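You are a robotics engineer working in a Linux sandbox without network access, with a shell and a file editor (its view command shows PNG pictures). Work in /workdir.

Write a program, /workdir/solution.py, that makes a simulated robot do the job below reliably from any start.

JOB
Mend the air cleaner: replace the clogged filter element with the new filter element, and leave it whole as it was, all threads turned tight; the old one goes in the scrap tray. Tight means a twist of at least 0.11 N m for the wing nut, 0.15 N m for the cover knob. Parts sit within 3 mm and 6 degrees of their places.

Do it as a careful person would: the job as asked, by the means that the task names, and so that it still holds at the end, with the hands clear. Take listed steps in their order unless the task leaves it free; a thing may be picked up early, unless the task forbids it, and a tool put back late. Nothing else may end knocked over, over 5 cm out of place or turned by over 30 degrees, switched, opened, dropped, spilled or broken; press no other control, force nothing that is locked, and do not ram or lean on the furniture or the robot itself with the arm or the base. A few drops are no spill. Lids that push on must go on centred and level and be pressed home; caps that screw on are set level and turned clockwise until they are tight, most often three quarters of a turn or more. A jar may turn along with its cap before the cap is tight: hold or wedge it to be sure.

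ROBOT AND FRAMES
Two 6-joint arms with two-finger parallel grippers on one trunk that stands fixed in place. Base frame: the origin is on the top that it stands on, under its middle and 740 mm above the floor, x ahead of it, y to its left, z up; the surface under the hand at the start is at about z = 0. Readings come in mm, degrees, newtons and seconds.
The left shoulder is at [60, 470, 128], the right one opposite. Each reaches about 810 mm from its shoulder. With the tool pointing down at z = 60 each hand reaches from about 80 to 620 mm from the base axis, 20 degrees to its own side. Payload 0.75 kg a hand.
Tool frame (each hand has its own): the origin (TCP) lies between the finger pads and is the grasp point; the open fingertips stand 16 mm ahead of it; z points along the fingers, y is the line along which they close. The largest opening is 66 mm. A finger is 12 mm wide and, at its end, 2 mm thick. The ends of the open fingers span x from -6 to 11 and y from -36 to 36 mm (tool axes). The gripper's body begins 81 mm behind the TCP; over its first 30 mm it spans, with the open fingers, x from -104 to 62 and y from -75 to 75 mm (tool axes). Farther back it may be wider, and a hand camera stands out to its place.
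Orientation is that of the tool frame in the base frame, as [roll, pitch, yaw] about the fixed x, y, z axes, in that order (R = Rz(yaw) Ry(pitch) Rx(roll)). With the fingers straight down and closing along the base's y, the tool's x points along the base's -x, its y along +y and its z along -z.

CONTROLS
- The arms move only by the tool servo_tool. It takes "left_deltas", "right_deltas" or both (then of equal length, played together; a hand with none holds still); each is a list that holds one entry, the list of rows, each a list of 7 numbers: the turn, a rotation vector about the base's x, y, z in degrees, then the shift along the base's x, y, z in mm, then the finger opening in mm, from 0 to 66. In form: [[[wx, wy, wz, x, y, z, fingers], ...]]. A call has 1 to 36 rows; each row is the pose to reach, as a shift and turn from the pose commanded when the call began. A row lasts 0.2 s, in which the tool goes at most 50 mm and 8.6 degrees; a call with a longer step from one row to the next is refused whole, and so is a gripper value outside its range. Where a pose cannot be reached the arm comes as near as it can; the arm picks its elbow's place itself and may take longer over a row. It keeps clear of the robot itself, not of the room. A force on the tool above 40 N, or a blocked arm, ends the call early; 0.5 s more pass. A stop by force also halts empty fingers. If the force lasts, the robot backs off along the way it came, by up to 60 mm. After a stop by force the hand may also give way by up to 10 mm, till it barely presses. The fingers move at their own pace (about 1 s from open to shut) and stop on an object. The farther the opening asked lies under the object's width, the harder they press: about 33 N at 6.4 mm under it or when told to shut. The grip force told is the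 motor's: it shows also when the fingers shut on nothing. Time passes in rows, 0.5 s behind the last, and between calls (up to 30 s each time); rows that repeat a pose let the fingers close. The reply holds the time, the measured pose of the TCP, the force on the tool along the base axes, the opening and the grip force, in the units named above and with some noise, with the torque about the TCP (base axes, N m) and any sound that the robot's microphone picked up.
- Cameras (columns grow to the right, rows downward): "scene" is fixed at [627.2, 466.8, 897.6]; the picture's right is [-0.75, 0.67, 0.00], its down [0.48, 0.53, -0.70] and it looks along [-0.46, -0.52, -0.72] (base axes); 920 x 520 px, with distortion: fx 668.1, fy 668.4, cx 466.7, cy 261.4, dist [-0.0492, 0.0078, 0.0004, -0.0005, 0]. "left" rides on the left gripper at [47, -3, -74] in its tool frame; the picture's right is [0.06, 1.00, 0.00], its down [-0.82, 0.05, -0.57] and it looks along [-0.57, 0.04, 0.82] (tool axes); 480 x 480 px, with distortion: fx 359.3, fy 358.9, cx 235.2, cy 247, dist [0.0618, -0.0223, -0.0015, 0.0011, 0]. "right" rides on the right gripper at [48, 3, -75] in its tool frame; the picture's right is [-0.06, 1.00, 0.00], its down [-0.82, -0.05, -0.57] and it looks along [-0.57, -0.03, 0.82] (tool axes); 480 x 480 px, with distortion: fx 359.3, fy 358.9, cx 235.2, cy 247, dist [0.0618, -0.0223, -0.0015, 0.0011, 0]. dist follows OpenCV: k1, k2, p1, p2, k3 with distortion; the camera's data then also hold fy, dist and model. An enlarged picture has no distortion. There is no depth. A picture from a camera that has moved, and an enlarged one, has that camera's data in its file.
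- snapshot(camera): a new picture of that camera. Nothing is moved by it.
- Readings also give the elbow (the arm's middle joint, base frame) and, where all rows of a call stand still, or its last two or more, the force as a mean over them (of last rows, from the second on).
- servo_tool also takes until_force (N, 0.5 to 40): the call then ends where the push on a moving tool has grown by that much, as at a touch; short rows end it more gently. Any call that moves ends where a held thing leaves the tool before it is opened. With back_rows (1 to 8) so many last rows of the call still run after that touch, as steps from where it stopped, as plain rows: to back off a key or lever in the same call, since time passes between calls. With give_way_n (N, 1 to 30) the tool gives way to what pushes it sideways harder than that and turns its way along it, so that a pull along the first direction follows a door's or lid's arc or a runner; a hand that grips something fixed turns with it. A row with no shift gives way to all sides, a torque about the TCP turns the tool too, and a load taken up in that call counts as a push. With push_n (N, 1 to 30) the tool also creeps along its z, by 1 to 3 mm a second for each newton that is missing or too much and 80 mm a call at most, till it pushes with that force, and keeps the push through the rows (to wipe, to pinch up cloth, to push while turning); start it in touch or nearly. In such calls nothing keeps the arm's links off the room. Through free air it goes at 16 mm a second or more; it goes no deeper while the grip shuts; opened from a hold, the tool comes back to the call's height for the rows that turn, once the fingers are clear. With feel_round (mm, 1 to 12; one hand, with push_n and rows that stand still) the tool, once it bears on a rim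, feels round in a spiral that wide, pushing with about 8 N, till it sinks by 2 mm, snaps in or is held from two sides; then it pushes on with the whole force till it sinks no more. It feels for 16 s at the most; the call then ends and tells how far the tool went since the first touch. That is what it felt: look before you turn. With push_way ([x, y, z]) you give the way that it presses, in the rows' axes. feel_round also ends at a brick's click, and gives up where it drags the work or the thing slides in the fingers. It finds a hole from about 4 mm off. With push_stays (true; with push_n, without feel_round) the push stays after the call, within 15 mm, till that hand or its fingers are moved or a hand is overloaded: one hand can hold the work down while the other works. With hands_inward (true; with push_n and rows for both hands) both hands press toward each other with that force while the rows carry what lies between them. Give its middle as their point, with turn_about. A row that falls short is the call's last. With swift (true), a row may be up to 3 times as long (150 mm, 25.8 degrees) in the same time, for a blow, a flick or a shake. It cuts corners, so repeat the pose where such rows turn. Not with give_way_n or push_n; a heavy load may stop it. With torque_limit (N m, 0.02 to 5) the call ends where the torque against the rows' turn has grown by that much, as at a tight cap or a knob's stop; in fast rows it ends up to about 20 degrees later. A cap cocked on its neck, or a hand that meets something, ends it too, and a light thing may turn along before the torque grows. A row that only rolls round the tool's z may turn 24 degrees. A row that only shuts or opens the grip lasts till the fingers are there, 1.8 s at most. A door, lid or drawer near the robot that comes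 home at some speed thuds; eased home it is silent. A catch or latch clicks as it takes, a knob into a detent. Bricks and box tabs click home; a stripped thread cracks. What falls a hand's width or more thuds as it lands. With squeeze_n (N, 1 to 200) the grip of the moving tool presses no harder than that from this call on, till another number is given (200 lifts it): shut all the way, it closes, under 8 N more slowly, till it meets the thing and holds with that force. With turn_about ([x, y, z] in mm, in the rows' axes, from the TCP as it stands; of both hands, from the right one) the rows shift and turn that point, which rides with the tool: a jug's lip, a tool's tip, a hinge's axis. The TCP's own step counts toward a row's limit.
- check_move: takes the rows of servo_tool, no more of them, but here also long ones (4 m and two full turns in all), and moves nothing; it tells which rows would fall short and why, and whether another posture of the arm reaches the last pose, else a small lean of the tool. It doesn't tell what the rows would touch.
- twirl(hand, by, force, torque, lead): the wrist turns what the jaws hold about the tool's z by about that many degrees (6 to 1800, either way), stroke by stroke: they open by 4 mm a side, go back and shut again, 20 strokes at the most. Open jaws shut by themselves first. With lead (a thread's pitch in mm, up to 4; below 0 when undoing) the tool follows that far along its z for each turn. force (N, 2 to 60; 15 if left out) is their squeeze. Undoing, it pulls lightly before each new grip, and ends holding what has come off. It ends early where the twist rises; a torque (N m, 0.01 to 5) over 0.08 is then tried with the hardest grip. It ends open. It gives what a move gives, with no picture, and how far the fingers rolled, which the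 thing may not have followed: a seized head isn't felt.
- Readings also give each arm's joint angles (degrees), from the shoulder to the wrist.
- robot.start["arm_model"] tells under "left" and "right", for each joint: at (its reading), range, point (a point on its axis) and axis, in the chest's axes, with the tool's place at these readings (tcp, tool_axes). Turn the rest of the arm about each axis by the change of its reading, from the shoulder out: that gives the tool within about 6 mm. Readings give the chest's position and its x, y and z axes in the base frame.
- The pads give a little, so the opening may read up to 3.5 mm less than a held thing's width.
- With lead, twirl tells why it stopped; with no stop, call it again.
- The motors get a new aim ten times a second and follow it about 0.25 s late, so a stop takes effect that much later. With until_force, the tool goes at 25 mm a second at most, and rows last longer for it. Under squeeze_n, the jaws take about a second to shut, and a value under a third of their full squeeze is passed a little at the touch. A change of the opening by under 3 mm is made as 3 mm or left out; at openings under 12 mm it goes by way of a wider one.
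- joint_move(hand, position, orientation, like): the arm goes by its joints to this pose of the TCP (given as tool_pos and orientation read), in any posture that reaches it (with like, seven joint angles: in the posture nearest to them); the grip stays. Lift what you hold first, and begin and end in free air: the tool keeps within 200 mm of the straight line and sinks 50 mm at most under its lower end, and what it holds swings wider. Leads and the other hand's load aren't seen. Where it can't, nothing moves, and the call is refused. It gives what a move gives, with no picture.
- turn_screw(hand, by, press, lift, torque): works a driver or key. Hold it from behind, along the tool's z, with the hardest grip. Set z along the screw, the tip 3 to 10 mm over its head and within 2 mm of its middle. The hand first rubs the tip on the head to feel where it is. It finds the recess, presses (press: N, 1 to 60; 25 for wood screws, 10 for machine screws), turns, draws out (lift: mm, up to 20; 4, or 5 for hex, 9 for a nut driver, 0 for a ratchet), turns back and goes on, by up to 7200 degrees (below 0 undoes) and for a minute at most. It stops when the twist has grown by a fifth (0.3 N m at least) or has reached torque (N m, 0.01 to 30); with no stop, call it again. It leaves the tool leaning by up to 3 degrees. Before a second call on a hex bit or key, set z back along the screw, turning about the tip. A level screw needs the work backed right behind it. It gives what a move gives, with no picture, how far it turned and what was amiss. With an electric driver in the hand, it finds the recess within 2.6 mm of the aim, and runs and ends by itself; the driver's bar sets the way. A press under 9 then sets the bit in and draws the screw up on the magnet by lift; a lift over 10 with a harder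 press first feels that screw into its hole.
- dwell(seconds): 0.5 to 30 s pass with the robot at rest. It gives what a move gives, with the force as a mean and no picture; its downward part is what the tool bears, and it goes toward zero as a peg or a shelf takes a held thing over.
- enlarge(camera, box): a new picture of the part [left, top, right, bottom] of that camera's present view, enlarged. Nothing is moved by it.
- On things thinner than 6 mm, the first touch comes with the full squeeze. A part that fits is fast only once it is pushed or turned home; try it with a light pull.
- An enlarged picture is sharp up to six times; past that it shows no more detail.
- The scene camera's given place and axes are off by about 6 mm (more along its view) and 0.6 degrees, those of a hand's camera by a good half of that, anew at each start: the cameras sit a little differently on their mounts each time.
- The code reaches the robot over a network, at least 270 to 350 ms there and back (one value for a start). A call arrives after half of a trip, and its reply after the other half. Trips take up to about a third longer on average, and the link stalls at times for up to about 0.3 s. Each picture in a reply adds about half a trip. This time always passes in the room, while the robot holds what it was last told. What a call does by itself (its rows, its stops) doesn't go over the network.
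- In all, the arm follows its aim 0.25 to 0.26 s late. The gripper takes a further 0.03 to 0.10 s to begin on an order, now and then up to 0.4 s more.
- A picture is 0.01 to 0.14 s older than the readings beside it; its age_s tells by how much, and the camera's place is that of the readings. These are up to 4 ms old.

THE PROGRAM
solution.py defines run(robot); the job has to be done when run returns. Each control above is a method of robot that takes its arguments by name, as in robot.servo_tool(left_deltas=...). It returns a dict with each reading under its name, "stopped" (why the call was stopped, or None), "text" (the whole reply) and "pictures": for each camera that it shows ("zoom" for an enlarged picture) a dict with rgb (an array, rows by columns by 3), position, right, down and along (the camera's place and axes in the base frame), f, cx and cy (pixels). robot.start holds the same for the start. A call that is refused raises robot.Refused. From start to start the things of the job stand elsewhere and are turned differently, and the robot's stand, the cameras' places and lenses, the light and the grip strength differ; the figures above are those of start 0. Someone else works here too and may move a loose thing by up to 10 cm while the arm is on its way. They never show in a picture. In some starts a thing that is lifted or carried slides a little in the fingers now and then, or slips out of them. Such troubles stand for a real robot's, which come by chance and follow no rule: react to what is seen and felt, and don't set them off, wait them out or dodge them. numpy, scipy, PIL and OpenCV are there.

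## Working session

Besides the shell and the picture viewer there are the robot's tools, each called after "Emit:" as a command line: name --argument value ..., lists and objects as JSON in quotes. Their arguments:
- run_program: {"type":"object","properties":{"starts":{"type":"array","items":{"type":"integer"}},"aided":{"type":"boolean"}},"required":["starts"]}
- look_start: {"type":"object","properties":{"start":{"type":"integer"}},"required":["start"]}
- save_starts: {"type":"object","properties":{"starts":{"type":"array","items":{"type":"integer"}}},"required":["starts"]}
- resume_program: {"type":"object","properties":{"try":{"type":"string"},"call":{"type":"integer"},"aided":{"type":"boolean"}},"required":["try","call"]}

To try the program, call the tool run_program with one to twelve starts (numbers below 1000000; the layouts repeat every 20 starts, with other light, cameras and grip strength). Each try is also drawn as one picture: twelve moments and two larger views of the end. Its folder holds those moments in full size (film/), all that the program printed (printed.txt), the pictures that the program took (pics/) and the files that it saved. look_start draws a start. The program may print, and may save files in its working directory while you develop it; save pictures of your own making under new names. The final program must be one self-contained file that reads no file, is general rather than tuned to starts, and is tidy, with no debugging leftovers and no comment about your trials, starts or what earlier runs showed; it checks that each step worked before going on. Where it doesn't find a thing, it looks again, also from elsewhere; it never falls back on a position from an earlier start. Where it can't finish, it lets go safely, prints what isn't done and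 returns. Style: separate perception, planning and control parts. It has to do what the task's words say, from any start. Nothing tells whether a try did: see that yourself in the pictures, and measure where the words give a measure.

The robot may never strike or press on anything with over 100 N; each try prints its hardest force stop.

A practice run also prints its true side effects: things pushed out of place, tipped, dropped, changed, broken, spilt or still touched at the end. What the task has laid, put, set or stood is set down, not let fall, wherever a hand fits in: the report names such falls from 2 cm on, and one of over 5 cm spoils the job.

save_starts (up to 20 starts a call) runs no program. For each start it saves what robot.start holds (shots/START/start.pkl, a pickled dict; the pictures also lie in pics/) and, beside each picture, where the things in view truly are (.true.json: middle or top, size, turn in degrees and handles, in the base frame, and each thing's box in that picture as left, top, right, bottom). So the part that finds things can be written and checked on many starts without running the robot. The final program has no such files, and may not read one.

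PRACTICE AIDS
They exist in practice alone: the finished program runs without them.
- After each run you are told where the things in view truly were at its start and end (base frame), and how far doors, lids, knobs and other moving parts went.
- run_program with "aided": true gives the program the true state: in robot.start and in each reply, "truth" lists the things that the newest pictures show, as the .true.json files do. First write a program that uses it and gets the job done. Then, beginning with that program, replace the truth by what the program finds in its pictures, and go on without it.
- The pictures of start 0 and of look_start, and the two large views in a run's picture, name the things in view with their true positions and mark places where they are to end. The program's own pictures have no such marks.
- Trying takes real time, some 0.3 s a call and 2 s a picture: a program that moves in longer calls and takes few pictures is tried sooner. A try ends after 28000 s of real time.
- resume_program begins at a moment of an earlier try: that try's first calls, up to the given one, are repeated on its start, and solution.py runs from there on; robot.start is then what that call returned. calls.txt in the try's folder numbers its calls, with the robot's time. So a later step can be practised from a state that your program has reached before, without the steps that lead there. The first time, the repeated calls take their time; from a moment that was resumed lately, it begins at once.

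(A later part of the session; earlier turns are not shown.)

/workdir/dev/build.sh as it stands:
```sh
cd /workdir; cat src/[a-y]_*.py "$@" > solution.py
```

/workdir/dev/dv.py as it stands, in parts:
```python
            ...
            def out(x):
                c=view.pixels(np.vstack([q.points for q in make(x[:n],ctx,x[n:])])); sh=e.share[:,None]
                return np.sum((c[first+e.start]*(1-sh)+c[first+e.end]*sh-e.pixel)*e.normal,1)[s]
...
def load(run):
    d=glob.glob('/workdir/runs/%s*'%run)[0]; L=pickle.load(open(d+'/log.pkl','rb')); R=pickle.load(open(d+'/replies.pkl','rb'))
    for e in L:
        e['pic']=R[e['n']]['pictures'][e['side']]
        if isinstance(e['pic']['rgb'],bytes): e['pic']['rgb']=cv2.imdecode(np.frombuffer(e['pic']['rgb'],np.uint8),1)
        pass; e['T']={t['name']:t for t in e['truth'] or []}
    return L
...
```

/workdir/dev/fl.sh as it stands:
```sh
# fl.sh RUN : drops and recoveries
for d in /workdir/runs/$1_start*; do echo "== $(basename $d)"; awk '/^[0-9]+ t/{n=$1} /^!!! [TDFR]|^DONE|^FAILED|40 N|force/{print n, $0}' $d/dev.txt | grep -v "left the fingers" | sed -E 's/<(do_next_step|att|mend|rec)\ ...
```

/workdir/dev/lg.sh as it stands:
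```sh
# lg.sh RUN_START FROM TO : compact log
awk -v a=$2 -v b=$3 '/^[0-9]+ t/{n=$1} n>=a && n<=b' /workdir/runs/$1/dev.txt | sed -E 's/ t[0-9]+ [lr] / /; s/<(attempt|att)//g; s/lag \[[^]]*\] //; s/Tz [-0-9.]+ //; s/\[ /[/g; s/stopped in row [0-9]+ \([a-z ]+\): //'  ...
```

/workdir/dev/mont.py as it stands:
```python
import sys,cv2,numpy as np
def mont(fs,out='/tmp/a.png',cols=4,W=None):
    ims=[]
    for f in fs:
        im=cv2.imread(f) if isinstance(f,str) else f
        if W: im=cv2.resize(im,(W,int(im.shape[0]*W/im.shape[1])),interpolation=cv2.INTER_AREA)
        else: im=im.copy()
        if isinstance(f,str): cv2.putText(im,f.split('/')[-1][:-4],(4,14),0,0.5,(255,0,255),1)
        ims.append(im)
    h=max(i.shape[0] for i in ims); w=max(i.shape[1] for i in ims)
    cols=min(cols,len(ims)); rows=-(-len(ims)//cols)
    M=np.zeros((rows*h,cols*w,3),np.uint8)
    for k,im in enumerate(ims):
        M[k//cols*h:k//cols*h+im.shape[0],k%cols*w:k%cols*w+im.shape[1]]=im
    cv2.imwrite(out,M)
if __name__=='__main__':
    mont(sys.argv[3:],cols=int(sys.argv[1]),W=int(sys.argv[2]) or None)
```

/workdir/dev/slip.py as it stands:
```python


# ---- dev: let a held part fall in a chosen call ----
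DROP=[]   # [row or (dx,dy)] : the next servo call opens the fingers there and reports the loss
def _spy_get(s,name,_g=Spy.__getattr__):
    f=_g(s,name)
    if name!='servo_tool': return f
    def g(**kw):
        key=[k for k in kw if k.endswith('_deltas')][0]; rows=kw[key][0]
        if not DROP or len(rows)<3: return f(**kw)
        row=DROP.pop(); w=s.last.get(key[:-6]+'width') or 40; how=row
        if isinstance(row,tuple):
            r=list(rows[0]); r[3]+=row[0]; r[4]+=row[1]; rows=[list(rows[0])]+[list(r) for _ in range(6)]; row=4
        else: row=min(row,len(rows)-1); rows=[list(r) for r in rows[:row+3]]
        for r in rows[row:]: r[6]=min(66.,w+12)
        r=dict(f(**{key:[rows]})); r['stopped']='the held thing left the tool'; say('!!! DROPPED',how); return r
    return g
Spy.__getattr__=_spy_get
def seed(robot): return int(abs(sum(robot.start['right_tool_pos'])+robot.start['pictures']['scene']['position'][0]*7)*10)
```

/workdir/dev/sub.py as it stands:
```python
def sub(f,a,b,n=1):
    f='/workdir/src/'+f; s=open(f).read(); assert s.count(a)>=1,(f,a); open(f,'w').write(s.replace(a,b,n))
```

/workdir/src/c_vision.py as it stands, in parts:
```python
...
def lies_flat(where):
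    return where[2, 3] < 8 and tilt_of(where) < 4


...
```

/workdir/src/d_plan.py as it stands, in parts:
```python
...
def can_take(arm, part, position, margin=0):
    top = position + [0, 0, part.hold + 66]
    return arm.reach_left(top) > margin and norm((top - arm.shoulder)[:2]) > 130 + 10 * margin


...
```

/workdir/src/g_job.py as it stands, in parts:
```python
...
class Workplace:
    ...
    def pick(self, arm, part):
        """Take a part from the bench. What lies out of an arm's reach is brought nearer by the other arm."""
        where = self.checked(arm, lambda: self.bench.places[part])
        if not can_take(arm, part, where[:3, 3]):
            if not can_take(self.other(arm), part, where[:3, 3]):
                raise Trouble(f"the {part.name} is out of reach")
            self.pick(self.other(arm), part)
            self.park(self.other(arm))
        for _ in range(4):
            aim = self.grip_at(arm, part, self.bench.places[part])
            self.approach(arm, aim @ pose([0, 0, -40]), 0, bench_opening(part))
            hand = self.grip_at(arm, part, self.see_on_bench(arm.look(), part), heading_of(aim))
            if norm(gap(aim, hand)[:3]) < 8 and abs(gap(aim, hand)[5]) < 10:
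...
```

```bash
cd /workdir/dev && cat > /tmp/e4.py <<'EOF'
from sub import sub
sub('g_job.py','''        if not can_take(arm, part, where[:3, 3]):
            if not can_take(self.other''','''        if lies_flat(where) and not can_take(arm, part, where[:3, 3]):
            if not can_take(self.other''')
EOF
PYTHONPATH=. python /tmp/e4.py
sed -e 's/^        j=Job(robot); j.to_do=.*fit.\]; /        j=Job(robot); j.to_do=j.to_do[:2]; WHICH.clear(); WHICH[COVER]=3; /' m_slip.py > m_slipc.py; grep -n "j=Job" m_slipc.py; cd ..; sh dev/build.sh dev/hook.py dev/slip.py dev/m_slipc.py
```

```text
24:        j=Job(robot); j.to_do=j.to_do[:2]; WHICH.clear(); WHICH[COVER]=3; Job.do_next_step.__defaults__=None; _att.__defaults__=(4,)
```

Emit:
run_program --starts '[6,7,16,1,9,14]' --aided true

```text
start 6: the program ran to its end; ended at 698 s after 443 calls; force stops 0; side effects: ac cover on the floor; picture: runs/046_start6/film.png
truly, at the start (base frame, mm): new filter element middle [338.0, 220.0, 23.0], turned 36.0 degrees; air cleaner cover middle [230.0, 70.0, 68.0], turned -90.0 degrees; cover knob middle [230.0, 70.0, 121.0], turned -90.0 degrees; scrap top [350.0, -200.0, 4.0], turned -90.0 degrees; scrap tray middle [350.0, -200.0, 15.0], turned -90.0 degrees; leaflet middle [522.0, 189.0, 133.0], turned -90.0 degrees
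truly, at the end (base frame, mm): new filter element middle [338.0, 220.0, 23.0], turned 36.0 degrees; foam sleeve middle [232.0, 70.0, 43.0], turned -91.0 degrees; sealing washer middle [231.0, 70.0, 76.0], turned -90.0 degrees; wide washer middle [231.0, 70.0, 82.0], turned -90.0 degrees; wing nut middle [230.0, 70.0, 93.0], turned -90.0 degrees; cover knob middle [232.0, 229.0, 11.0], turned 91.0 degrees; clogged filter element middle [231.0, 70.0, 49.0], turned -91.0 degrees; scrap top [350.0, -200.0, 4.0], turned -90.0 degrees; scrap tray middle [350.0, -200.0, 15.0], turned -90.0 degrees; leaflet middle [522.0, 189.0, 133.0], turned -90.0 degrees

start 7: the program ran to its end; ended at 691 s after 442 calls; force stops 0; side effects: ac cover on the floor; picture: runs/046_start7/film.png
truly, at the start (base frame, mm): new filter element middle [370.0, 182.0, 23.0], turned -126.0 degrees; air cleaner cover middle [230.0, 70.0, 68.0], turned -90.0 degrees; cover knob middle [230.0, 70.0, 121.0], turned -90.0 degrees; scrap top [350.0, -200.0, 4.0], turned -90.0 degrees; scrap tray middle [350.0, -200.0, 15.0], turned -90.0 degrees; leaflet middle [627.0, 146.0, 133.0], turned -88.0 degrees
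truly, at the end (base frame, mm): new filter element middle [370.0, 182.0, 23.0], turned -126.0 degrees; foam sleeve middle [230.0, 70.0, 43.0], turned -90.0 degrees; sealing washer middle [230.0, 70.0, 76.0], turned -90.0 degrees; wide washer middle [230.0, 70.0, 82.0], turned -90.0 degrees; air cleaner cover middle [74.0, 546.0, -702.0], turned -47.0 degrees; wing nut middle [230.0, 70.0, 93.0], turned -90.0 degrees; cover knob middle [235.0, 229.0, 11.0], turned 93.0 degrees; clogged filter element middle [230.0, 70.0, 49.0], turned -90.0 degrees; scrap top [350.0, -200.0, 4.0], turned -90.0 degrees; scrap tray middle [350.0, -200.0, 15.0], turned -90.0 degrees

start 16: the program ran to its end; ended at 803 s after 468 calls; force stops 0; side effects: none; picture: runs/046_start16/film.png
truly, at the start (base frame, mm): new filter element middle [295.0, -177.0, 23.0], turned 80.0 degrees; air cleaner cover middle [220.0, -20.0, 68.0], turned 90.0 degrees; cover knob middle [220.0, -20.0, 121.0], turned 90.0 degrees; scrap tray middle [100.0, 250.0, 15.0], turned 90.0 degrees
truly, at the end (base frame, mm): new filter element middle [295.0, -177.0, 23.0], turned 80.0 degrees; foam sleeve middle [221.0, -19.0, 43.0], turned 91.0 degrees; sealing washer middle [220.0, -20.0, 76.0], turned 91.0 degrees; wide washer middle [220.0, -20.0, 82.0], turned 91.0 degrees; air cleaner cover middle [-35.0, -125.0, 38.0], turned 70.0 degrees; wing nut middle [220.0, -20.0, 93.0], turned 90.0 degrees; cover knob middle [204.0, -182.0, 11.0], turned -110.0 degrees; clogged filter element middle [220.0, -20.0, 49.0], turned 91.0 degrees; scrap top [100.0, 250.0, 4.0], turned 90.0 degrees; scrap tray middle [100.0, 250.0, 15.0], turned 90.0 degrees

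start 1: the program ran to its end; ended at 722 s after 461 calls; force stops 0; side effects: ac cover on the floor; picture: runs/046_start1/film.png
truly, at the start (base frame, mm): new filter element middle [119.0, -272.0, 23.0], turned 6.0 degrees; air cleaner cover middle [220.0, -120.0, 68.0], turned 90.0 degrees; cover knob middle [220.0, -120.0, 121.0], turned 90.0 degrees; scrap top [100.0, 150.0, 4.0], turned 90.0 degrees
truly, at the end (base frame, mm): new filter element middle [119.0, -272.0, 23.0], turned 6.0 degrees; foam sleeve middle [220.0, -120.0, 43.0], turned 90.0 degrees; sealing washer middle [220.0, -120.0, 76.0], turned 90.0 degrees; wide washer middle [220.0, -120.0, 82.0], turned 90.0 degrees; air cleaner cover middle [1163.0, -1084.0, -702.0], turned -3.0 degrees; wing nut middle [220.0, -120.0, 93.0], turned 90.0 degrees; cover knob middle [231.0, -276.0, 11.0], turned -110.0 degrees; clogged filter element middle [220.0, -120.0, 49.0], turned 89.0 degrees; scrap top [100.0, 150.0, 4.0], turned 90.0 degrees; scrap tray middle [100.0, 150.0, 15.0], turned 90.0 degrees

start 9: the program ran to its end; ended at 776 s after 485 calls; force stops 0; side effects: none; picture: runs/046_start9/film.png
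truly, at the start (base frame, mm): new filter element middle [299.0, 342.0, 23.0], turned -97.0 degrees; air cleaner cover middle [180.0, 20.0, 68.0], turned -90.0 degrees; cover knob middle [180.0, 20.0, 121.0], turned -90.0 degrees; scrap top [300.0, -250.0, 4.0], turned -90.0 degrees; scrap tray middle [300.0, -250.0, 15.0], turned -90.0 degrees; leaflet middle [544.0, -98.0, 133.0], turned -81.0 degrees
truly, at the end (base frame, mm): new filter element middle [299.0, 342.0, 23.0], turned -97.0 degrees; foam sleeve middle [180.0, 20.0, 43.0], turned -90.0 degrees; wide washer middle [180.0, 20.0, 82.0], turned -90.0 degrees; air cleaner cover middle [44.0, 229.0, 42.0], turned 161.0 degrees; wing nut middle [180.0, 20.0, 93.0], turned -90.0 degrees; cover knob middle [184.0, 181.0, 11.0], turned 103.0 degrees; clogged filter element middle [180.0, 20.0, 49.0], turned -90.0 degrees; scrap top [300.0, -250.0, 4.0], turned -90.0 degrees; scrap tray middle [300.0, -250.0, 15.0], turned -90.0 degrees

start 14: the program ran to its end; ended at 728 s after 447 calls; force stops 0; side effects: ac cover on the floor; picture: runs/046_start14/film.png
truly, at the start (base frame, mm): new filter element middle [61.0, -198.0, 23.0], turned 92.0 degrees; air cleaner cover middle [170.0, -120.0, 68.0], turned 90.0 degrees; cover knob middle [170.0, -120.0, 121.0], turned 90.0 degrees; scrap top [50.0, 150.0, 4.0], turned 90.0 degrees
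truly, at the end (base frame, mm): new filter element middle [61.0, -198.0, 23.0], turned 92.0 degrees; foam sleeve middle [170.0, -120.0, 43.0], turned 90.0 degrees; sealing washer middle [170.0, -120.0, 76.0], turned 90.0 degrees; wide washer middle [170.0, -120.0, 82.0], turned 90.0 degrees; air cleaner cover middle [1044.0, -675.0, -702.0], turned 100.0 degrees; wing nut middle [170.0, -120.0, 93.0], turned 90.0 degrees; cover knob middle [164.0, -284.0, 11.0], turned -114.0 degrees; clogged filter element middle [170.0, -120.0, 49.0], turned 90.0 degrees; scrap top [50.0, 150.0, 4.0], turned 90.0 degrees; scrap tray middle [50.0, 150.0, 15.0], turned 90.0 degrees
```

```bash
cd /workdir && sh dev/fl.sh 046 170
```

```text
== 046_start1
260 DROPPED 3
327 seek<sf<recover the cover is nowhere to be seen
327 RECOVERED? cover False true [ 964. 943. -702.] 110
392 seek<sf<recover the cover is nowhere to be seen
392 RECOVERED? cover False true [ 964. 943. -702.] 110
457 seek<sf<recover the cover is nowhere to be seen
457 RECOVERED? cover False true [ 964. 943. -702.] 110
457 FAILED the cover is nowhere to be seen
== 046_start14
246 DROPPED 3
313 seek<sf<recover the cover is nowhere to be seen
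313 RECOVERED? cover False true [ 555. 874. -702.] 110
378 seek<sf<recover the cover is nowhere to be seen
378 RECOVERED? cover False true [ 555. 874. -702.] 110
443 seek<sf<recover the cover is nowhere to be seen
443 RECOVERED? cover False true [ 555. 874. -702.] 110
443 FAILED the cover is nowhere to be seen
== 046_start16
248 DROPPED 3
315 seek<sf<recover the cover is nowhere to be seen
315 RECOVERED? cover False true [ 105. -255. 38.] 110
380 FOUND  [ 111. -238. 44.] 18 true [ 105. -255. 38.] 110
398 pick<stand_cover_up<recover the fingers are not around the cover
398 RECOVERED? cover False true [ 105. -255. 38.] 110
464 FOUND  [ 107. -253. 42.] 68 true [ 105. -255. 38.] 110
464 put_straight<recover neither hand can take the cover as it lies
464 RECOVERED? cover True true [ 105. -255. 38.] 110
464 FAILED neither hand can take the cover as it lies
== 046_start6
242 DROPPED 3
309 seek<sf<recover the cover is nowhere to be seen
309 RECOVERED? cover False true [ 587. -429. -698.] 0
374 seek<sf<recover the cover is nowhere to be seen
374 RECOVERED? cover False true [ 587. -429. -698.] 0
439 seek<sf<recover the cover is nowhere to be seen
439 RECOVERED? cover False true [ 587. -429. -698.] 0
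439 FAILED the cover is nowhere to be seen
== 046_start7
241 DROPPED 3
308 seek<sf<recover the cover is nowhere to be seen
308 RECOVERED? cover False true [-476. -156. -702.] 110
373 seek<sf<recover the cover is nowhere to be seen
373 RECOVERED? cover False true [-476. -156. -702.] 110
438 seek<sf<recover the cover is nowhere to be seen
438 RECOVERED? cover False true [-476. -156. -702.] 110
438 FAILED the cover is nowhere to be seen
== 046_start9
244 DROPPED 3
311 FOUND  [-208. -135. 76.] 2 true [-209. -136. 42.] 180
329 pick<put_straight<recover the fingers are not around the cover
329 RECOVERED? cover True true [-209. -136. 42.] 180
388 FOUND  [-209. -135. 77.] 2 true [-209. -136. 42.] 180
405 pick<put_straight<recover the fingers are not around the cover
405 RECOVERED? cover True true [-209. -136. 42.] 180
464 FOUND  [-209. -135. 78.] 1 true [-209. -136. 42.] 180
481 pick<put_straight<recover the fingers are not around the cover
481 RECOVERED? cover True true [-209. -136. 42.] 180
481 FAILED the fingers are not around the cover
```

```bash
cd /workdir && sh dev/lg.sh 046_start1 252 270 170 | cut -c1-190; cd dev; cat > /tmp/t.py <<'EOF'
from dv import *
for run,lo in (('046_start1',255),('046_start14',240),('046_start6',236),('046_start7',236),('046_start16',242),('046_start9',238)):
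    R=pickle.load(open('/workdir/runs/%s/replies.pkl'%run,'rb')); out=[]
    for n,r in enumerate(R):
        if lo<n<lo+40:
            t=next((t for t in r.get('truth',[]) if 'cleaner cover' in t['name']),None)
            snd=[l for l in r['text'].split('\n') if 'heard' in l or 'sound' in l or 'thud' in l]
            if (t and r.get('pictures')) or snd: out.append((n,t and t['centre'],t and t.get('tilt'),snd))
    print(run,out[:7])
EOF
PYTHONPATH=. python /tmp/t.py
```

```text
252 glide<lift_off<remove [210. -123.4 147.8] h89 tl0.7 F [1 1 -7] w 51.0  
253 glide<lift_off<remove [210.5 -122.4 155.1] h89 tl0.8 F [0 1 -7] w 51.0  
254 glide<lift_off<remove [210. -123.3 161.5] h89 tl0.6 F [2 1 -6] w 51.0  
255 glide<lift_off<remove [209.5 -123.2 168.8] h89 tl0.7 F [1 2 -6] w 51.0  
256 glide<lift_off<remove [210.3 -123.3 175.9] h89 tl0.8 F [1 1 -7] w 51.0  
257 glide<lift_off<remove [210.4 -122.5 182.8] h89 tl0.8 F [1 0 -6] w 51.0  
258 glide<lift_off<remove [210.1 -123.5 189.7] h89 tl0.8 F [-1 1 -6] w 51.0  
259 glide<lift_off<remove [210.2 -122.9 196.6] h89 tl0.8 F [0 1 -6] w 51.0  
260 glide<lift_off<remove [210. -123.2 203.2] h89 tl0.8 F [0 1 -6] w 51.0  
!!! DROPPED 3
!!! TROUBLE play<play<travel<fly the cover left the fingers
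262 relax<release<free_hand [343. -170.5 220.1] h89 tl0.3 F [-3 -4 -5] w 0.0  ['heard: thud']
263 grip<release<free_hand [343.8 -169.6 220.3] h89 tl0.6 F [2 3 1] w 65.8  
264 travel<fly<view_from [212.8 -120.4 143.3] h89 tl1.0 F [1 0 3] w 65.8  
265 ANCHOR moved [-1.4 -1.6 -4.2 -0.6 0.2 0.2] adrift False lag [0.12 -0.37 0.12 0.2 0.04 -0.02]
SEE cover sight_on_stud<seek_on_stud c0.00 s0.00 v0.00 [209.6 -123. 26. ] moved [0. 0. 0. 0. 0. 0.] 
SEE cover sight_on_stud<seek_on_stud c0.00 s0.00 v0.00 [209.6 -123. 26. ] moved [0. 0. 0. 0. 0. 0.] 
SEE cover sight_on_stud<seek_on_stud c0.00 s0.00 v0.00 [209.6 -123. 32. ] moved [0. 0. 0. 0. 0. 0.] 
SEE cover sight_on_stud<seek_on_stud c0.00 s0.00 v0.00 [209.6 -123. 38. ] moved [0. 0. 0. 0. 0. 0.] 
268 travel<fly<view_from [209.6 -123.6 140.2] h49 tl0.1 F [2 1 4] w 65.8  
SEE cover sight_on_stud<seek_on_stud c0.00 s0.00 v0.00 [209.6 -123. 26. ] moved [0. 0. 0. 0. 0. 0.] 
SEE cover sight_on_stud<seek_on_stud c0.00 s0.00 v0.00 [209.6 -123. 26. ] moved [0. 0. 0. 0. 0. 0.] 
SEE cover sight_on_stud<seek_on_stud c0.00 s0.00 v0.00 [209.6 -123. 32. ] moved [0. 0. 0. 0. 0. 0.] 
SEE cover sight_on_stud<seek_on_stud c0.00 s0.00 v0.00 [209.6 -123. 38. ] moved [0. 0. 0. 0. 0. 0.] Traceback (most recent call last):
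  File "/tmp/t.py", line 1, in <module>
    from dv import *
  File "/workdir/dev/dv.py", line 4, in <module>
    for f in sorted(glob.glob('/workdir/src/[a-y]_*.py')): exec(compile(open(f).read(),f,'exec'),globals())
                                                           ~~~~^^^^^^^^^^^^^^^^^^^^^^^^^^^^^^^^^^^^^^^^^^^^
  File "/workdir/src/a_head.py", line 9, in <module>
    import cv2
ModuleNotFoundError: No module named 'cv2'
```

View /workdir/runs/046_start1/film.png

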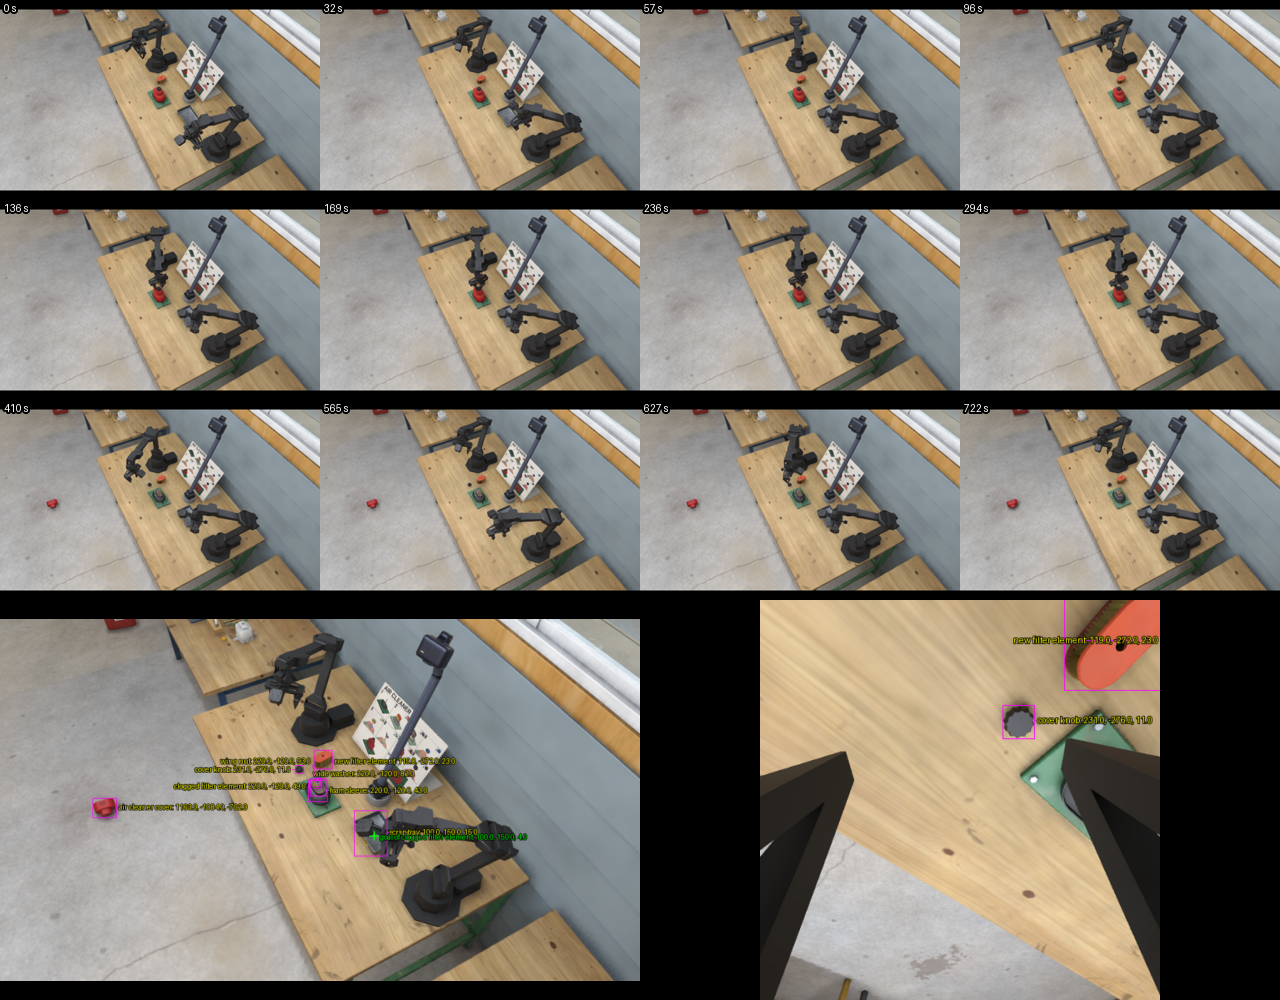

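```bash
cd /workdir && for d in runs/0[0-3][0-9]_start*; do [ -f $d/dev.txt ] && awk -v d=$(basename $d) '/^[0-9]+ t/{l=$0} /left the fingers|left the tool/{print d, substr(l,1,95), "||", substr($0,1,110)}' $d/dev.txt; done | sed -E 's/lag \[[^]]*\]//' | cut -c1-230; ls -d runs/0[0-3][0-9]_start* | wc -l; grep -l "^DONE" runs/0[0-3][0-9]_start*/dev.txt | wc -l
```

```text
016_start4 66 t123 l travel<unscrew [182.8 22.8 166.8] h58 tl0.9  F [-1.1 3. -2. ] Tz -0.03  || 66 t123 l travel<unscrew [182.8 22.8 166.8] h58 tl0.9 lag [0. 0. 0.] F [-1.1 3. -2. ] Tz -0.03 w 0.0 stopped i
016_start4 93 t160 l travel<hover<park [208. 103.2 118.7] h-91 tl3.7  F [ 0.3 -0.3 -0.6] Tz  || 93 t160 l travel<hover<park [208. 103.2 118.7] h-91 tl3.7 lag [0. 0. 0.] F [ 0.3 -0.3 -0.6] Tz -0.01 w 0.0 sto
016_start4 203 t333 l step<glide<off [179.9 16.8 104.3] h-89 tl0.3  F [-0.8 1.6 1. ] Tz 0.0  || 203 t333 l step<glide<off [179.9 16.8 104.3] h-89 tl0.3 lag [0. 0. 0.] F [-0.8 1.6 1. ] Tz 0.0 w 15.9 stopped 
016_start4 204 t335 l step<park<off [180.8 13.6 136.1] h-90 tl0.6  F [-1.7 5.6 -1.8] Tz -0.0 || 204 t335 l step<park<off [180.8 13.6 136.1] h-90 tl0.6 lag [0. 0. 0.] F [-1.7 5.6 -1.8] Tz -0.01 w 0.0 stopped
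016_start4 285 t430 l step<glide<off [179.6 14.8 102.1] h-90 tl0.5  F [-0.6 2.4 0.3] Tz 0.04 || 285 t430 l step<glide<off [179.6 14.8 102.1] h-90 tl0.5 lag [0. 0. 0.] F [-0.6 2.4 0.3] Tz 0.04 w 14.9 stopped
016_start4 286 t432 l step<park<off [180.1 13.5 129.4] h-90 tl0.2  F [-2.6 6. -0.1] Tz 0.03  || 286 t432 l step<park<off [180.1 13.5 129.4] h-90 tl0.2 lag [0. 0. 0.] F [-2.6 6. -0.1] Tz 0.03 w 5.4 stopped i
016_start4 288 t434 l travel<park<off [250.1 -35.1 158.6] h-90 tl0.3  F [ 6. -13.9 4.3] Tz 0 || 288 t434 l travel<park<off [250.1 -35.1 158.6] h-90 tl0.3 lag [0. 0. 0.] F [ 6. -13.9 4.3] Tz 0.02 w 0.4 stopp
018_start4 814 t1090 l screw [184.6 22.5 100.9] h19 tl0.7  F [ 0 1 -1] Tz 0.03 w 14.3 stopped i || 814 t1090 l screw [184.6 22.5 100.9] h19 tl0.7 lag [0 0 0] F [ 0 1 -1] Tz 0.03 w 14.3 stopped in row 5 (left h
019_start4 821 t1100 l  [181.7 24. 100.2] h50 tl0.8  F [ 1 -2 0] Tz 0.06 w 14.4 stopped in row  || 821 t1100 l  [181.7 24. 100.2] h50 tl0.8 lag [0 0 0] F [ 1 -2 0] Tz 0.06 w 14.4 stopped in row 1 (left hand): 
020_start4 821 t1100 l  [181.7 24. 100.2] h50 tl0.8  F [ 1 -2 0] Tz 0.06 w 14.4 stopped in row  || 821 t1100 l  [181.7 24. 100.2] h50 tl0.8 lag [0 0 0] F [ 1 -2 0] Tz 0.06 w 14.4 stopped in row 1 (left hand): 
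020_start4 911 t1204 l  [179.9 19.3 110.5] h-77 tl1.7  F [ 0 -1 0] Tz -0.07 w 5.0 stopped in ro || 911 t1204 l  [179.9 19.3 110.5] h-77 tl1.7 lag [0 0 0] F [ 0 -1 0] Tz -0.07 w 5.0 stopped in row 1 (left hand)
020_start4 948 t1245 l  [179.9 19.3 110.8] h-75 tl0.9  F [0 3 0] Tz 0.02 w 5.0 stopped in row 1 || 948 t1245 l  [179.9 19.3 110.8] h-75 tl0.9 lag [0 0 0] F [0 3 0] Tz 0.02 w 5.0 stopped in row 1 (left hand): t
022_start4 821 t1100 l  [181.7 24. 100.2] h50 tl0.8  F [ 1 -2 0] Tz 0.06 w 14.4 stopped in row  || 821 t1100 l  [181.7 24. 100.2] h50 tl0.8 lag [0 0 0] F [ 1 -2 0] Tz 0.06 w 14.4 stopped in row 1 (left hand): 
022_start4 911 t1204 l  [179.9 19.3 110.5] h-77 tl1.7  F [ 0 -1 0] Tz -0.07 w 5.0 stopped in ro || 911 t1204 l  [179.9 19.3 110.5] h-77 tl1.7 lag [0 0 0] F [ 0 -1 0] Tz -0.07 w 5.0 stopped in row 1 (left hand)
022_start4 948 t1245 l  [179.9 19.3 110.8] h-75 tl0.9  F [0 3 0] Tz 0.02 w 5.0 stopped in row 1 || 948 t1245 l  [179.9 19.3 110.8] h-75 tl0.9 lag [0 0 0] F [0 3 0] Tz 0.02 w 5.0 stopped in row 1 (left hand): t
023_start4 821 t1100 l  [181.7 24. 100.2] h50 tl0.8  F [ 1 -2 0] Tz 0.06 w 14.4 stopped in row  || 821 t1100 l  [181.7 24. 100.2] h50 tl0.8 lag [0 0 0] F [ 1 -2 0] Tz 0.06 w 14.4 stopped in row 1 (left hand): 
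023_start4 911 t1204 l  [179.9 19.3 110.5] h-77 tl1.7  F [ 0 -1 0] Tz -0.07 w 5.0 stopped in ro || 911 t1204 l  [179.9 19.3 110.5] h-77 tl1.7 lag [0 0 0] F [ 0 -1 0] Tz -0.07 w 5.0 stopped in row 1 (left hand)
023_start4 948 t1245 l  [179.9 19.3 110.8] h-75 tl0.9  F [0 3 0] Tz 0.02 w 5.0 stopped in row 1 || 948 t1245 l  [179.9 19.3 110.8] h-75 tl0.9 lag [0 0 0] F [0 3 0] Tz 0.02 w 5.0 stopped in row 1 (left hand): t
023_start4 1294 t1696 l relax<leave [178.6 43.9 136.5] h-74 tl8.0  F [0 1 1] Tz -0.03 w 0.0 sto || 1294 t1696 l relax<leave [178.6 43.9 136.5] h-74 tl8.0 lag [0 0 0] F [0 1 1] Tz -0.03 w 0.0 stopped in row 1 (
027_start0 619 t847 r grip<grasp<pick [359.7 -87.3 15.6] h90 tl0.2  F [-1 -1 0] Tz -0. || !!! TROUBLE play<play<_free_step<rise the wide washer left the fingers
030_start0 477 t695 r glide<lift_off<remove [169.3 -77.3 92.3] h90 tl0.2  F [ 1 2 -5] Tz || !!! TROUBLE play<play<glide<lift_off the clogged filter element left the fingers
030_start0 1178 t1517 r glide<lift_off<remove [170.4 -78. 117.1] h90 tl3.3  F [ -2 -5 - || !!! TROUBLE play<play<glide<lift_off the new filter element left the fingers
030_start0 1203 t1549 r glide<lift_off<remove [169.2 -79.2 117.9] h90 tl1.3  F [ 0 -1 - || !!! TROUBLE play<play<glide<lift_off the new filter element left the fingers
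030_start0 1203 t1549 r glide<lift_off<remove [169.2 -79.2 117.9] h90 tl1.3  F [ 0 -1 - || FAILED the new filter element left the fingers
033_start8 574 t848 l grip<grasp<pick [315.4 252.4 50.6] h-163 tl0.3  F [ 2 -1 5] Tz -0 || !!! TROUBLE play<play<rise<pick the new filter element left the fingers
033_start8 771 t1112 l glide<lift_off<remove [233.5 78.2 118.1] h-90 tl0.9  F [ 1 -1 -1 || !!! TROUBLE play<play<glide<lift_off the new filter element left the fingers
034_start3 662 t991 l grip<centre_sleeve<install [171.5 19.5 62.8] h-89 tl0.6  F [ 1 -1  || 662 t991 l grip<centre_sleeve<install [171.5 19.5 62.8] h-89 tl0.6 lag [-0.4 -0. 0. ] F [ 1 -1 0] Tz -0.01 w 5
034_start3 664 t994 l trim<centre_sleeve<install [174.1 22.4 69.2] h-90 tl0.9  F [-1 3 -1 || 664 t994 l trim<centre_sleeve<install [174.1 22.4 69.2] h-90 tl0.9 lag [-0.4 0. 0. ] F [-1 3 -1] Tz 0.03 w 53.
035_start15 555 t806 l travel<shift<centre_sleeve [238.6 72.1 68.7] h-90 tl0.2  F [ 0 -1  || 555 t806 l travel<shift<centre_sleeve [238.6 72.1 68.7] h-90 tl0.2 lag [-0.3 -0. 0. ] F [ 0 -1 -1] Tz 0.01 w 5
035_start15 684 t986 l travel<shift<centre_sleeve [237.3 69.2 67.9] h-91 tl0.2  F [-4 9 - || 684 t986 l travel<shift<centre_sleeve [237.3 69.2 67.9] h-91 tl0.2 lag [-0.3 -0. 0. ] F [-4 9 -3] Tz -0.01 w 5
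035_start5 568 t780 r grip<centre_sleeve<install [156.5 -7.7 69. ] h89 tl0.1  F [-1 -3 - || 568 t780 r grip<centre_sleeve<install [156.5 -7.7 69. ] h89 tl0.1 lag [-0.4 -0. 0. ] F [-1 -3 -1] Tz -0.02 w 5
035_start5 570 t783 r trim<shift<centre_sleeve [155.6 -4.9 73.4] h89 tl0.0  F [-1 -4 -2] || 570 t783 r trim<shift<centre_sleeve [155.6 -4.9 73.4] h89 tl0.0 lag [-0.4 0. -0. ] F [-1 -4 -2] Tz -0.03 w 51.
035_start5 579 t793 r grip<centre_sleeve<install [158.3 -5. 72.7] h88 tl0.3  F [ 0 -3 0 || 579 t793 r grip<centre_sleeve<install [158.3 -5. 72.7] h88 tl0.3 lag [-0.4 -0. -0. ] F [ 0 -3 0] Tz 0.01 w 54.
036_start12 562 t818 l grip<centre_sleeve<install [230. 68.5 63.9] h-90 tl0.4  F [-2 2 0] || 562 t818 l grip<centre_sleeve<install [230. 68.5 63.9] h-90 tl0.4 lag [-0.3 0. -0. ] F [-2 2 0] Tz 0.02 w 53.6
036_start12 580 t838 l grip<centre_sleeve<install [231.9 67.9 63.1] h-90 tl0.3  F [ 0 1 - || 580 t838 l grip<centre_sleeve<install [231.9 67.9 63.1] h-90 tl0.3 lag [-0.3 0. -0. ] F [ 0 1 -1] Tz 0.02 w 51
036_start12 678 t968 l grip<centre_sleeve<install [231.5 59.5 64.5] h-90 tl0.5  F [ 2 -2 - || 678 t968 l grip<centre_sleeve<install [231.5 59.5 64.5] h-90 tl0.5 lag [-0.3 0. 0. ] F [ 2 -2 -2] Tz -0.01 w 5
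036_start18 576 t847 l grip<centre_sleeve<install [191.6 122.1 64.5] h-89 tl0.8  F [ 0 0  || 576 t847 l grip<centre_sleeve<install [191.6 122.1 64.5] h-89 tl0.8 lag [-0.3 -0. 0. ] F [ 0 0 -1] Tz 0.03 w 5
036_start18 667 t972 l grip<centre_sleeve<install [191.9 115.7 64.7] h-90 tl0.7  F [ 1 -1 || 667 t972 l grip<centre_sleeve<install [191.9 115.7 64.7] h-90 tl0.7 lag [-0.3 -0. 0. ] F [ 1 -1 2] Tz 0.02 w 5
036_start18 668 t974 l shift<centre_sleeve<install [192.2 116.6 64.5] h-90 tl0.4  F [0 1 0 || 668 t974 l shift<centre_sleeve<install [192.2 116.6 64.5] h-90 tl0.4 lag [-0.3 0. 0. ] F [0 1 0] Tz 0.05 w 53.
036_start18 792 t1134 l grip<centre_sleeve<install [191. 123. 64.9] h-88 tl0.3  F [ 0 -2  || 792 t1134 l grip<centre_sleeve<install [191. 123. 64.9] h-88 tl0.3 lag [-0.3 0. -0. ] F [ 0 -2 0] Tz 0.01 w 53
036_start18 810 t1156 l grip<centre_sleeve<install [192. 121.1 64.8] h-90 tl0.3  F [ 0 -2 || 810 t1156 l grip<centre_sleeve<install [192. 121.1 64.8] h-90 tl0.3 lag [-0.3 0. -0. ] F [ 0 -2 0] Tz 0.01 w 5
036_start18 905 t1282 l grip<centre_sleeve<install [191.5 117. 63.7] h-90 tl0.5  F [ 0 -2 || 905 t1282 l grip<centre_sleeve<install [191.5 117. 63.7] h-90 tl0.5 lag [-0.3 -0. 0. ] F [ 0 -2 1] Tz 0.02 w 5
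036_start19 632 t925 l grip<centre_sleeve<install [218.9 73.5 61.5] h-90 tl0.4  F [ 1 -2  || 632 t925 l grip<centre_sleeve<install [218.9 73.5 61.5] h-90 tl0.4 lag [-0.3 -0. 0. ] F [ 1 -2 -1] Tz -0.02 w 
036_start19 650 t948 l grip<centre_sleeve<install [221.2 65.2 64.1] h-90 tl0.5  F [0 0 0] || 650 t948 l grip<centre_sleeve<install [221.2 65.2 64.1] h-90 tl0.5 lag [-0.3 0. -0. ] F [0 0 0] Tz 0.02 w 53.9
036_start19 653 t953 l trim<shift<centre_sleeve [219.5 65.3 69.4] h-90 tl0.5  F [-1 2 1]  || 653 t953 l trim<shift<centre_sleeve [219.5 65.3 69.4] h-90 tl0.5 lag [-0.3 -0. 0. ] F [-1 2 1] Tz 0.0 w 54.2 s
036_start19 654 t954 l trim<shift<centre_sleeve [219.6 64.2 69.5] h-90 tl0.3  F [ 1 -2 -1] || 654 t954 l trim<shift<centre_sleeve [219.6 64.2 69.5] h-90 tl0.3 lag [-0.3 0. 0. ] F [ 1 -2 -1] Tz -0.05 w 53.
036_start19 655 t955 l trim<shift<centre_sleeve [219.3 64.6 69.8] h-90 tl0.3  F [ 1 -2 0] || 655 t955 l trim<shift<centre_sleeve [219.3 64.6 69.8] h-90 tl0.3 lag [-0.3 0. -0. ] F [ 1 -2 0] Tz 0.0 w 54.0 
036_start19 756 t1095 l grip<centre_sleeve<install [220.3 75.1 63.1] h-91 tl0.1  F [0 0 1 || 756 t1095 l grip<centre_sleeve<install [220.3 75.1 63.1] h-91 tl0.1 lag [-0.3 0. -0. ] F [0 0 1] Tz -0.01 w 53
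036_start19 757 t1097 l shift<centre_sleeve<install [220.1 62.8 70.6] h-91 tl0.8  F [1 0  || 757 t1097 l shift<centre_sleeve<install [220.1 62.8 70.6] h-91 tl0.8 lag [-0.3 -0. 0. ] F [1 0 0] Tz 0.02 w 53
036_start19 775 t1119 l grip<centre_sleeve<install [220.8 66.3 64.1] h-90 tl0.3  F [ 0 0 - || 775 t1119 l grip<centre_sleeve<install [220.8 66.3 64.1] h-90 tl0.3 lag [-0.3 0. 0. ] F [ 0 0 -1] Tz 0.03 w 54
036_start19 776 t1120 l shift<centre_sleeve<install [220.7 65.8 65.4] h-90 tl0.0  F [ 1 - || 776 t1120 l shift<centre_sleeve<install [220.7 65.8 65.4] h-90 tl0.0 lag [-0.3 0. -0. ] F [ 1 -2 2] Tz 0.04 w 
036_start19 777 t1121 l shift<centre_sleeve<install [219.7 64.4 66.1] h-90 tl0.3  F [ 1 - || 777 t1121 l shift<centre_sleeve<install [219.7 64.4 66.1] h-90 tl0.3 lag [-0.3 -0. 0. ] F [ 1 -2 0] Tz -0.01 w
036_start6 555 t805 l grip<centre_sleeve<install [228. 71.9 64.4] h-90 tl0.5  F [-2 3 0]  || 555 t805 l grip<centre_sleeve<install [228. 71.9 64.4] h-90 tl0.5 lag [-0.3 0. 0. ] F [-2 3 0] Tz -0.01 w 50.7
037_start18 623 t915 l grip<centre_sleeve<install [192.9 122.3 63.5] h-89 tl0.8  F [ 1 -2 || 623 t915 l grip<centre_sleeve<install [192.9 122.3 63.5] h-89 tl0.8 lag [-0.3 0. -0. ] F [ 1 -2 0] Tz 0.02 w 5
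037_start3 625 t921 l grip<centre_sleeve<install [174.1 20.5 64.7] h-89 tl0.5  F [-1 3 0 || 625 t921 l grip<centre_sleeve<install [174.1 20.5 64.7] h-89 tl0.5 lag [-0.4 -0. 0. ] F [-1 3 0] Tz 0.01 w 53.
037_start3 650 t950 l grip<centre_sleeve<install [171.2 23. 64.2] h-90 tl0.6  F [-1 2 -1 || 650 t950 l grip<centre_sleeve<install [171.2 23. 64.2] h-90 tl0.6 lag [-0.4 -0. 0. ] F [-1 2 -1] Tz -0.01 w 51
038_start102 655 t917 r grip<centre_sleeve<install [ 127.1 -115.5 64. ] h90 tl0.9  F [1 0  || 655 t917 r grip<centre_sleeve<install [ 127.1 -115.5 64. ] h90 tl0.9 lag [-0.3 0. -0. ] F [1 0 0] Tz -0.08 w 5
038_start102 656 t918 r shift<centre_sleeve<install [ 127. -115.5 65.4] h90 tl0.2  F [-1 - || 656 t918 r shift<centre_sleeve<install [ 127. -115.5 65.4] h90 tl0.2 lag [-0.3 0. -0. ] F [-1 -6 0] Tz -0.01 w
038_start113 620 t853 l shift<centre_sleeve<install [122.4 -22.1 62.6] h-90 tl0.4  F [-1 - || 620 t853 l shift<centre_sleeve<install [122.4 -22.1 62.6] h-90 tl0.4 lag [-0.4 0. -0. ] F [-1 -4 1] Tz 0.01 w 
039_start114 580 t862 r grip<centre_sleeve<install [ 196.1 -112.7 63.7] h90 tl0.2  F [ 0 - || 580 t862 r grip<centre_sleeve<install [ 196.1 -112.7 63.7] h90 tl0.2 lag [-0.3 0. -0. ] F [ 0 -1 -1] Tz 0.01 w
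039_start114 581 t863 r shift<centre_sleeve<install [ 196.9 -111.5 66.1] h90 tl0.3  F [ 0  || 581 t863 r shift<centre_sleeve<install [ 196.9 -111.5 66.1] h90 tl0.3 lag [-0.3 0. -0. ] F [ 0 -2 0] Tz -0.02 
039_start114 1164 t1742 l grip<grasp<pick [200.4 70. 51.8] h-90 tl0.9  F [ 2 -3 7] Tz -0 || !!! TROUBLE play<play<rise<pick the clogged filter element left the fingers
039_start200 637 t909 r grip<centre_sleeve<install [186.6 -81. 62.1] h90 tl0.3  F [0 0 0]  || 637 t909 r grip<centre_sleeve<install [186.6 -81. 62.1] h90 tl0.3 lag [-0.3 0. -0. ] F [0 0 0] Tz -0.03 w 51.0
039_start201 670 t945 r grip<centre_sleeve<install [ 218.2 -105.7 64.9] h90 tl0.6  F [0 2  || 670 t945 r grip<centre_sleeve<install [ 218.2 -105.7 64.9] h90 tl0.6 lag [-0.3 -0. 0. ] F [0 2 1] Tz 0.03 w 51
039_start206 588 t871 l glide<lift_off<remove [230.6 76.1 177.1] h-90 tl1.0  F [ 1 -3 -6] || !!! TROUBLE play<play<travel<fly the clogged filter element left the fingers
039_start206 696 t1057 l grip<centre_sleeve<install [229.5 74.8 64.5] h-92 tl0.1  F [0 0 1 || 696 t1057 l grip<centre_sleeve<install [229.5 74.8 64.5] h-92 tl0.1 lag [-0.3 -0. 0. ] F [0 0 1] Tz 0.01 w 50.
039_start211 245 t367 r glide<lift_off<remove [219.3 -9.8 207. ] h89 tl0.8  F [-1 -1 -6]  || !!! TROUBLE play<play<travel<fly the cover left the fingers
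039_start212 610 t858 l grip<centre_sleeve<install [219.3 58.2 62.8] h-90 tl0.2  F [ 0 0 - || 610 t858 l grip<centre_sleeve<install [219.3 58.2 62.8] h-90 tl0.2 lag [-0.3 0. -0. ] F [ 0 0 -1] Tz -0.01 w 5
039_start218 611 t924 l shift<centre_sleeve<install [190. 125.8 64.1] h-90 tl0.1  F [ 1 -3 || 611 t924 l shift<centre_sleeve<install [190. 125.8 64.1] h-90 tl0.1 lag [-0.3 0. -0. ] F [ 1 -3 1] Tz -0.03 w 
121
53
```

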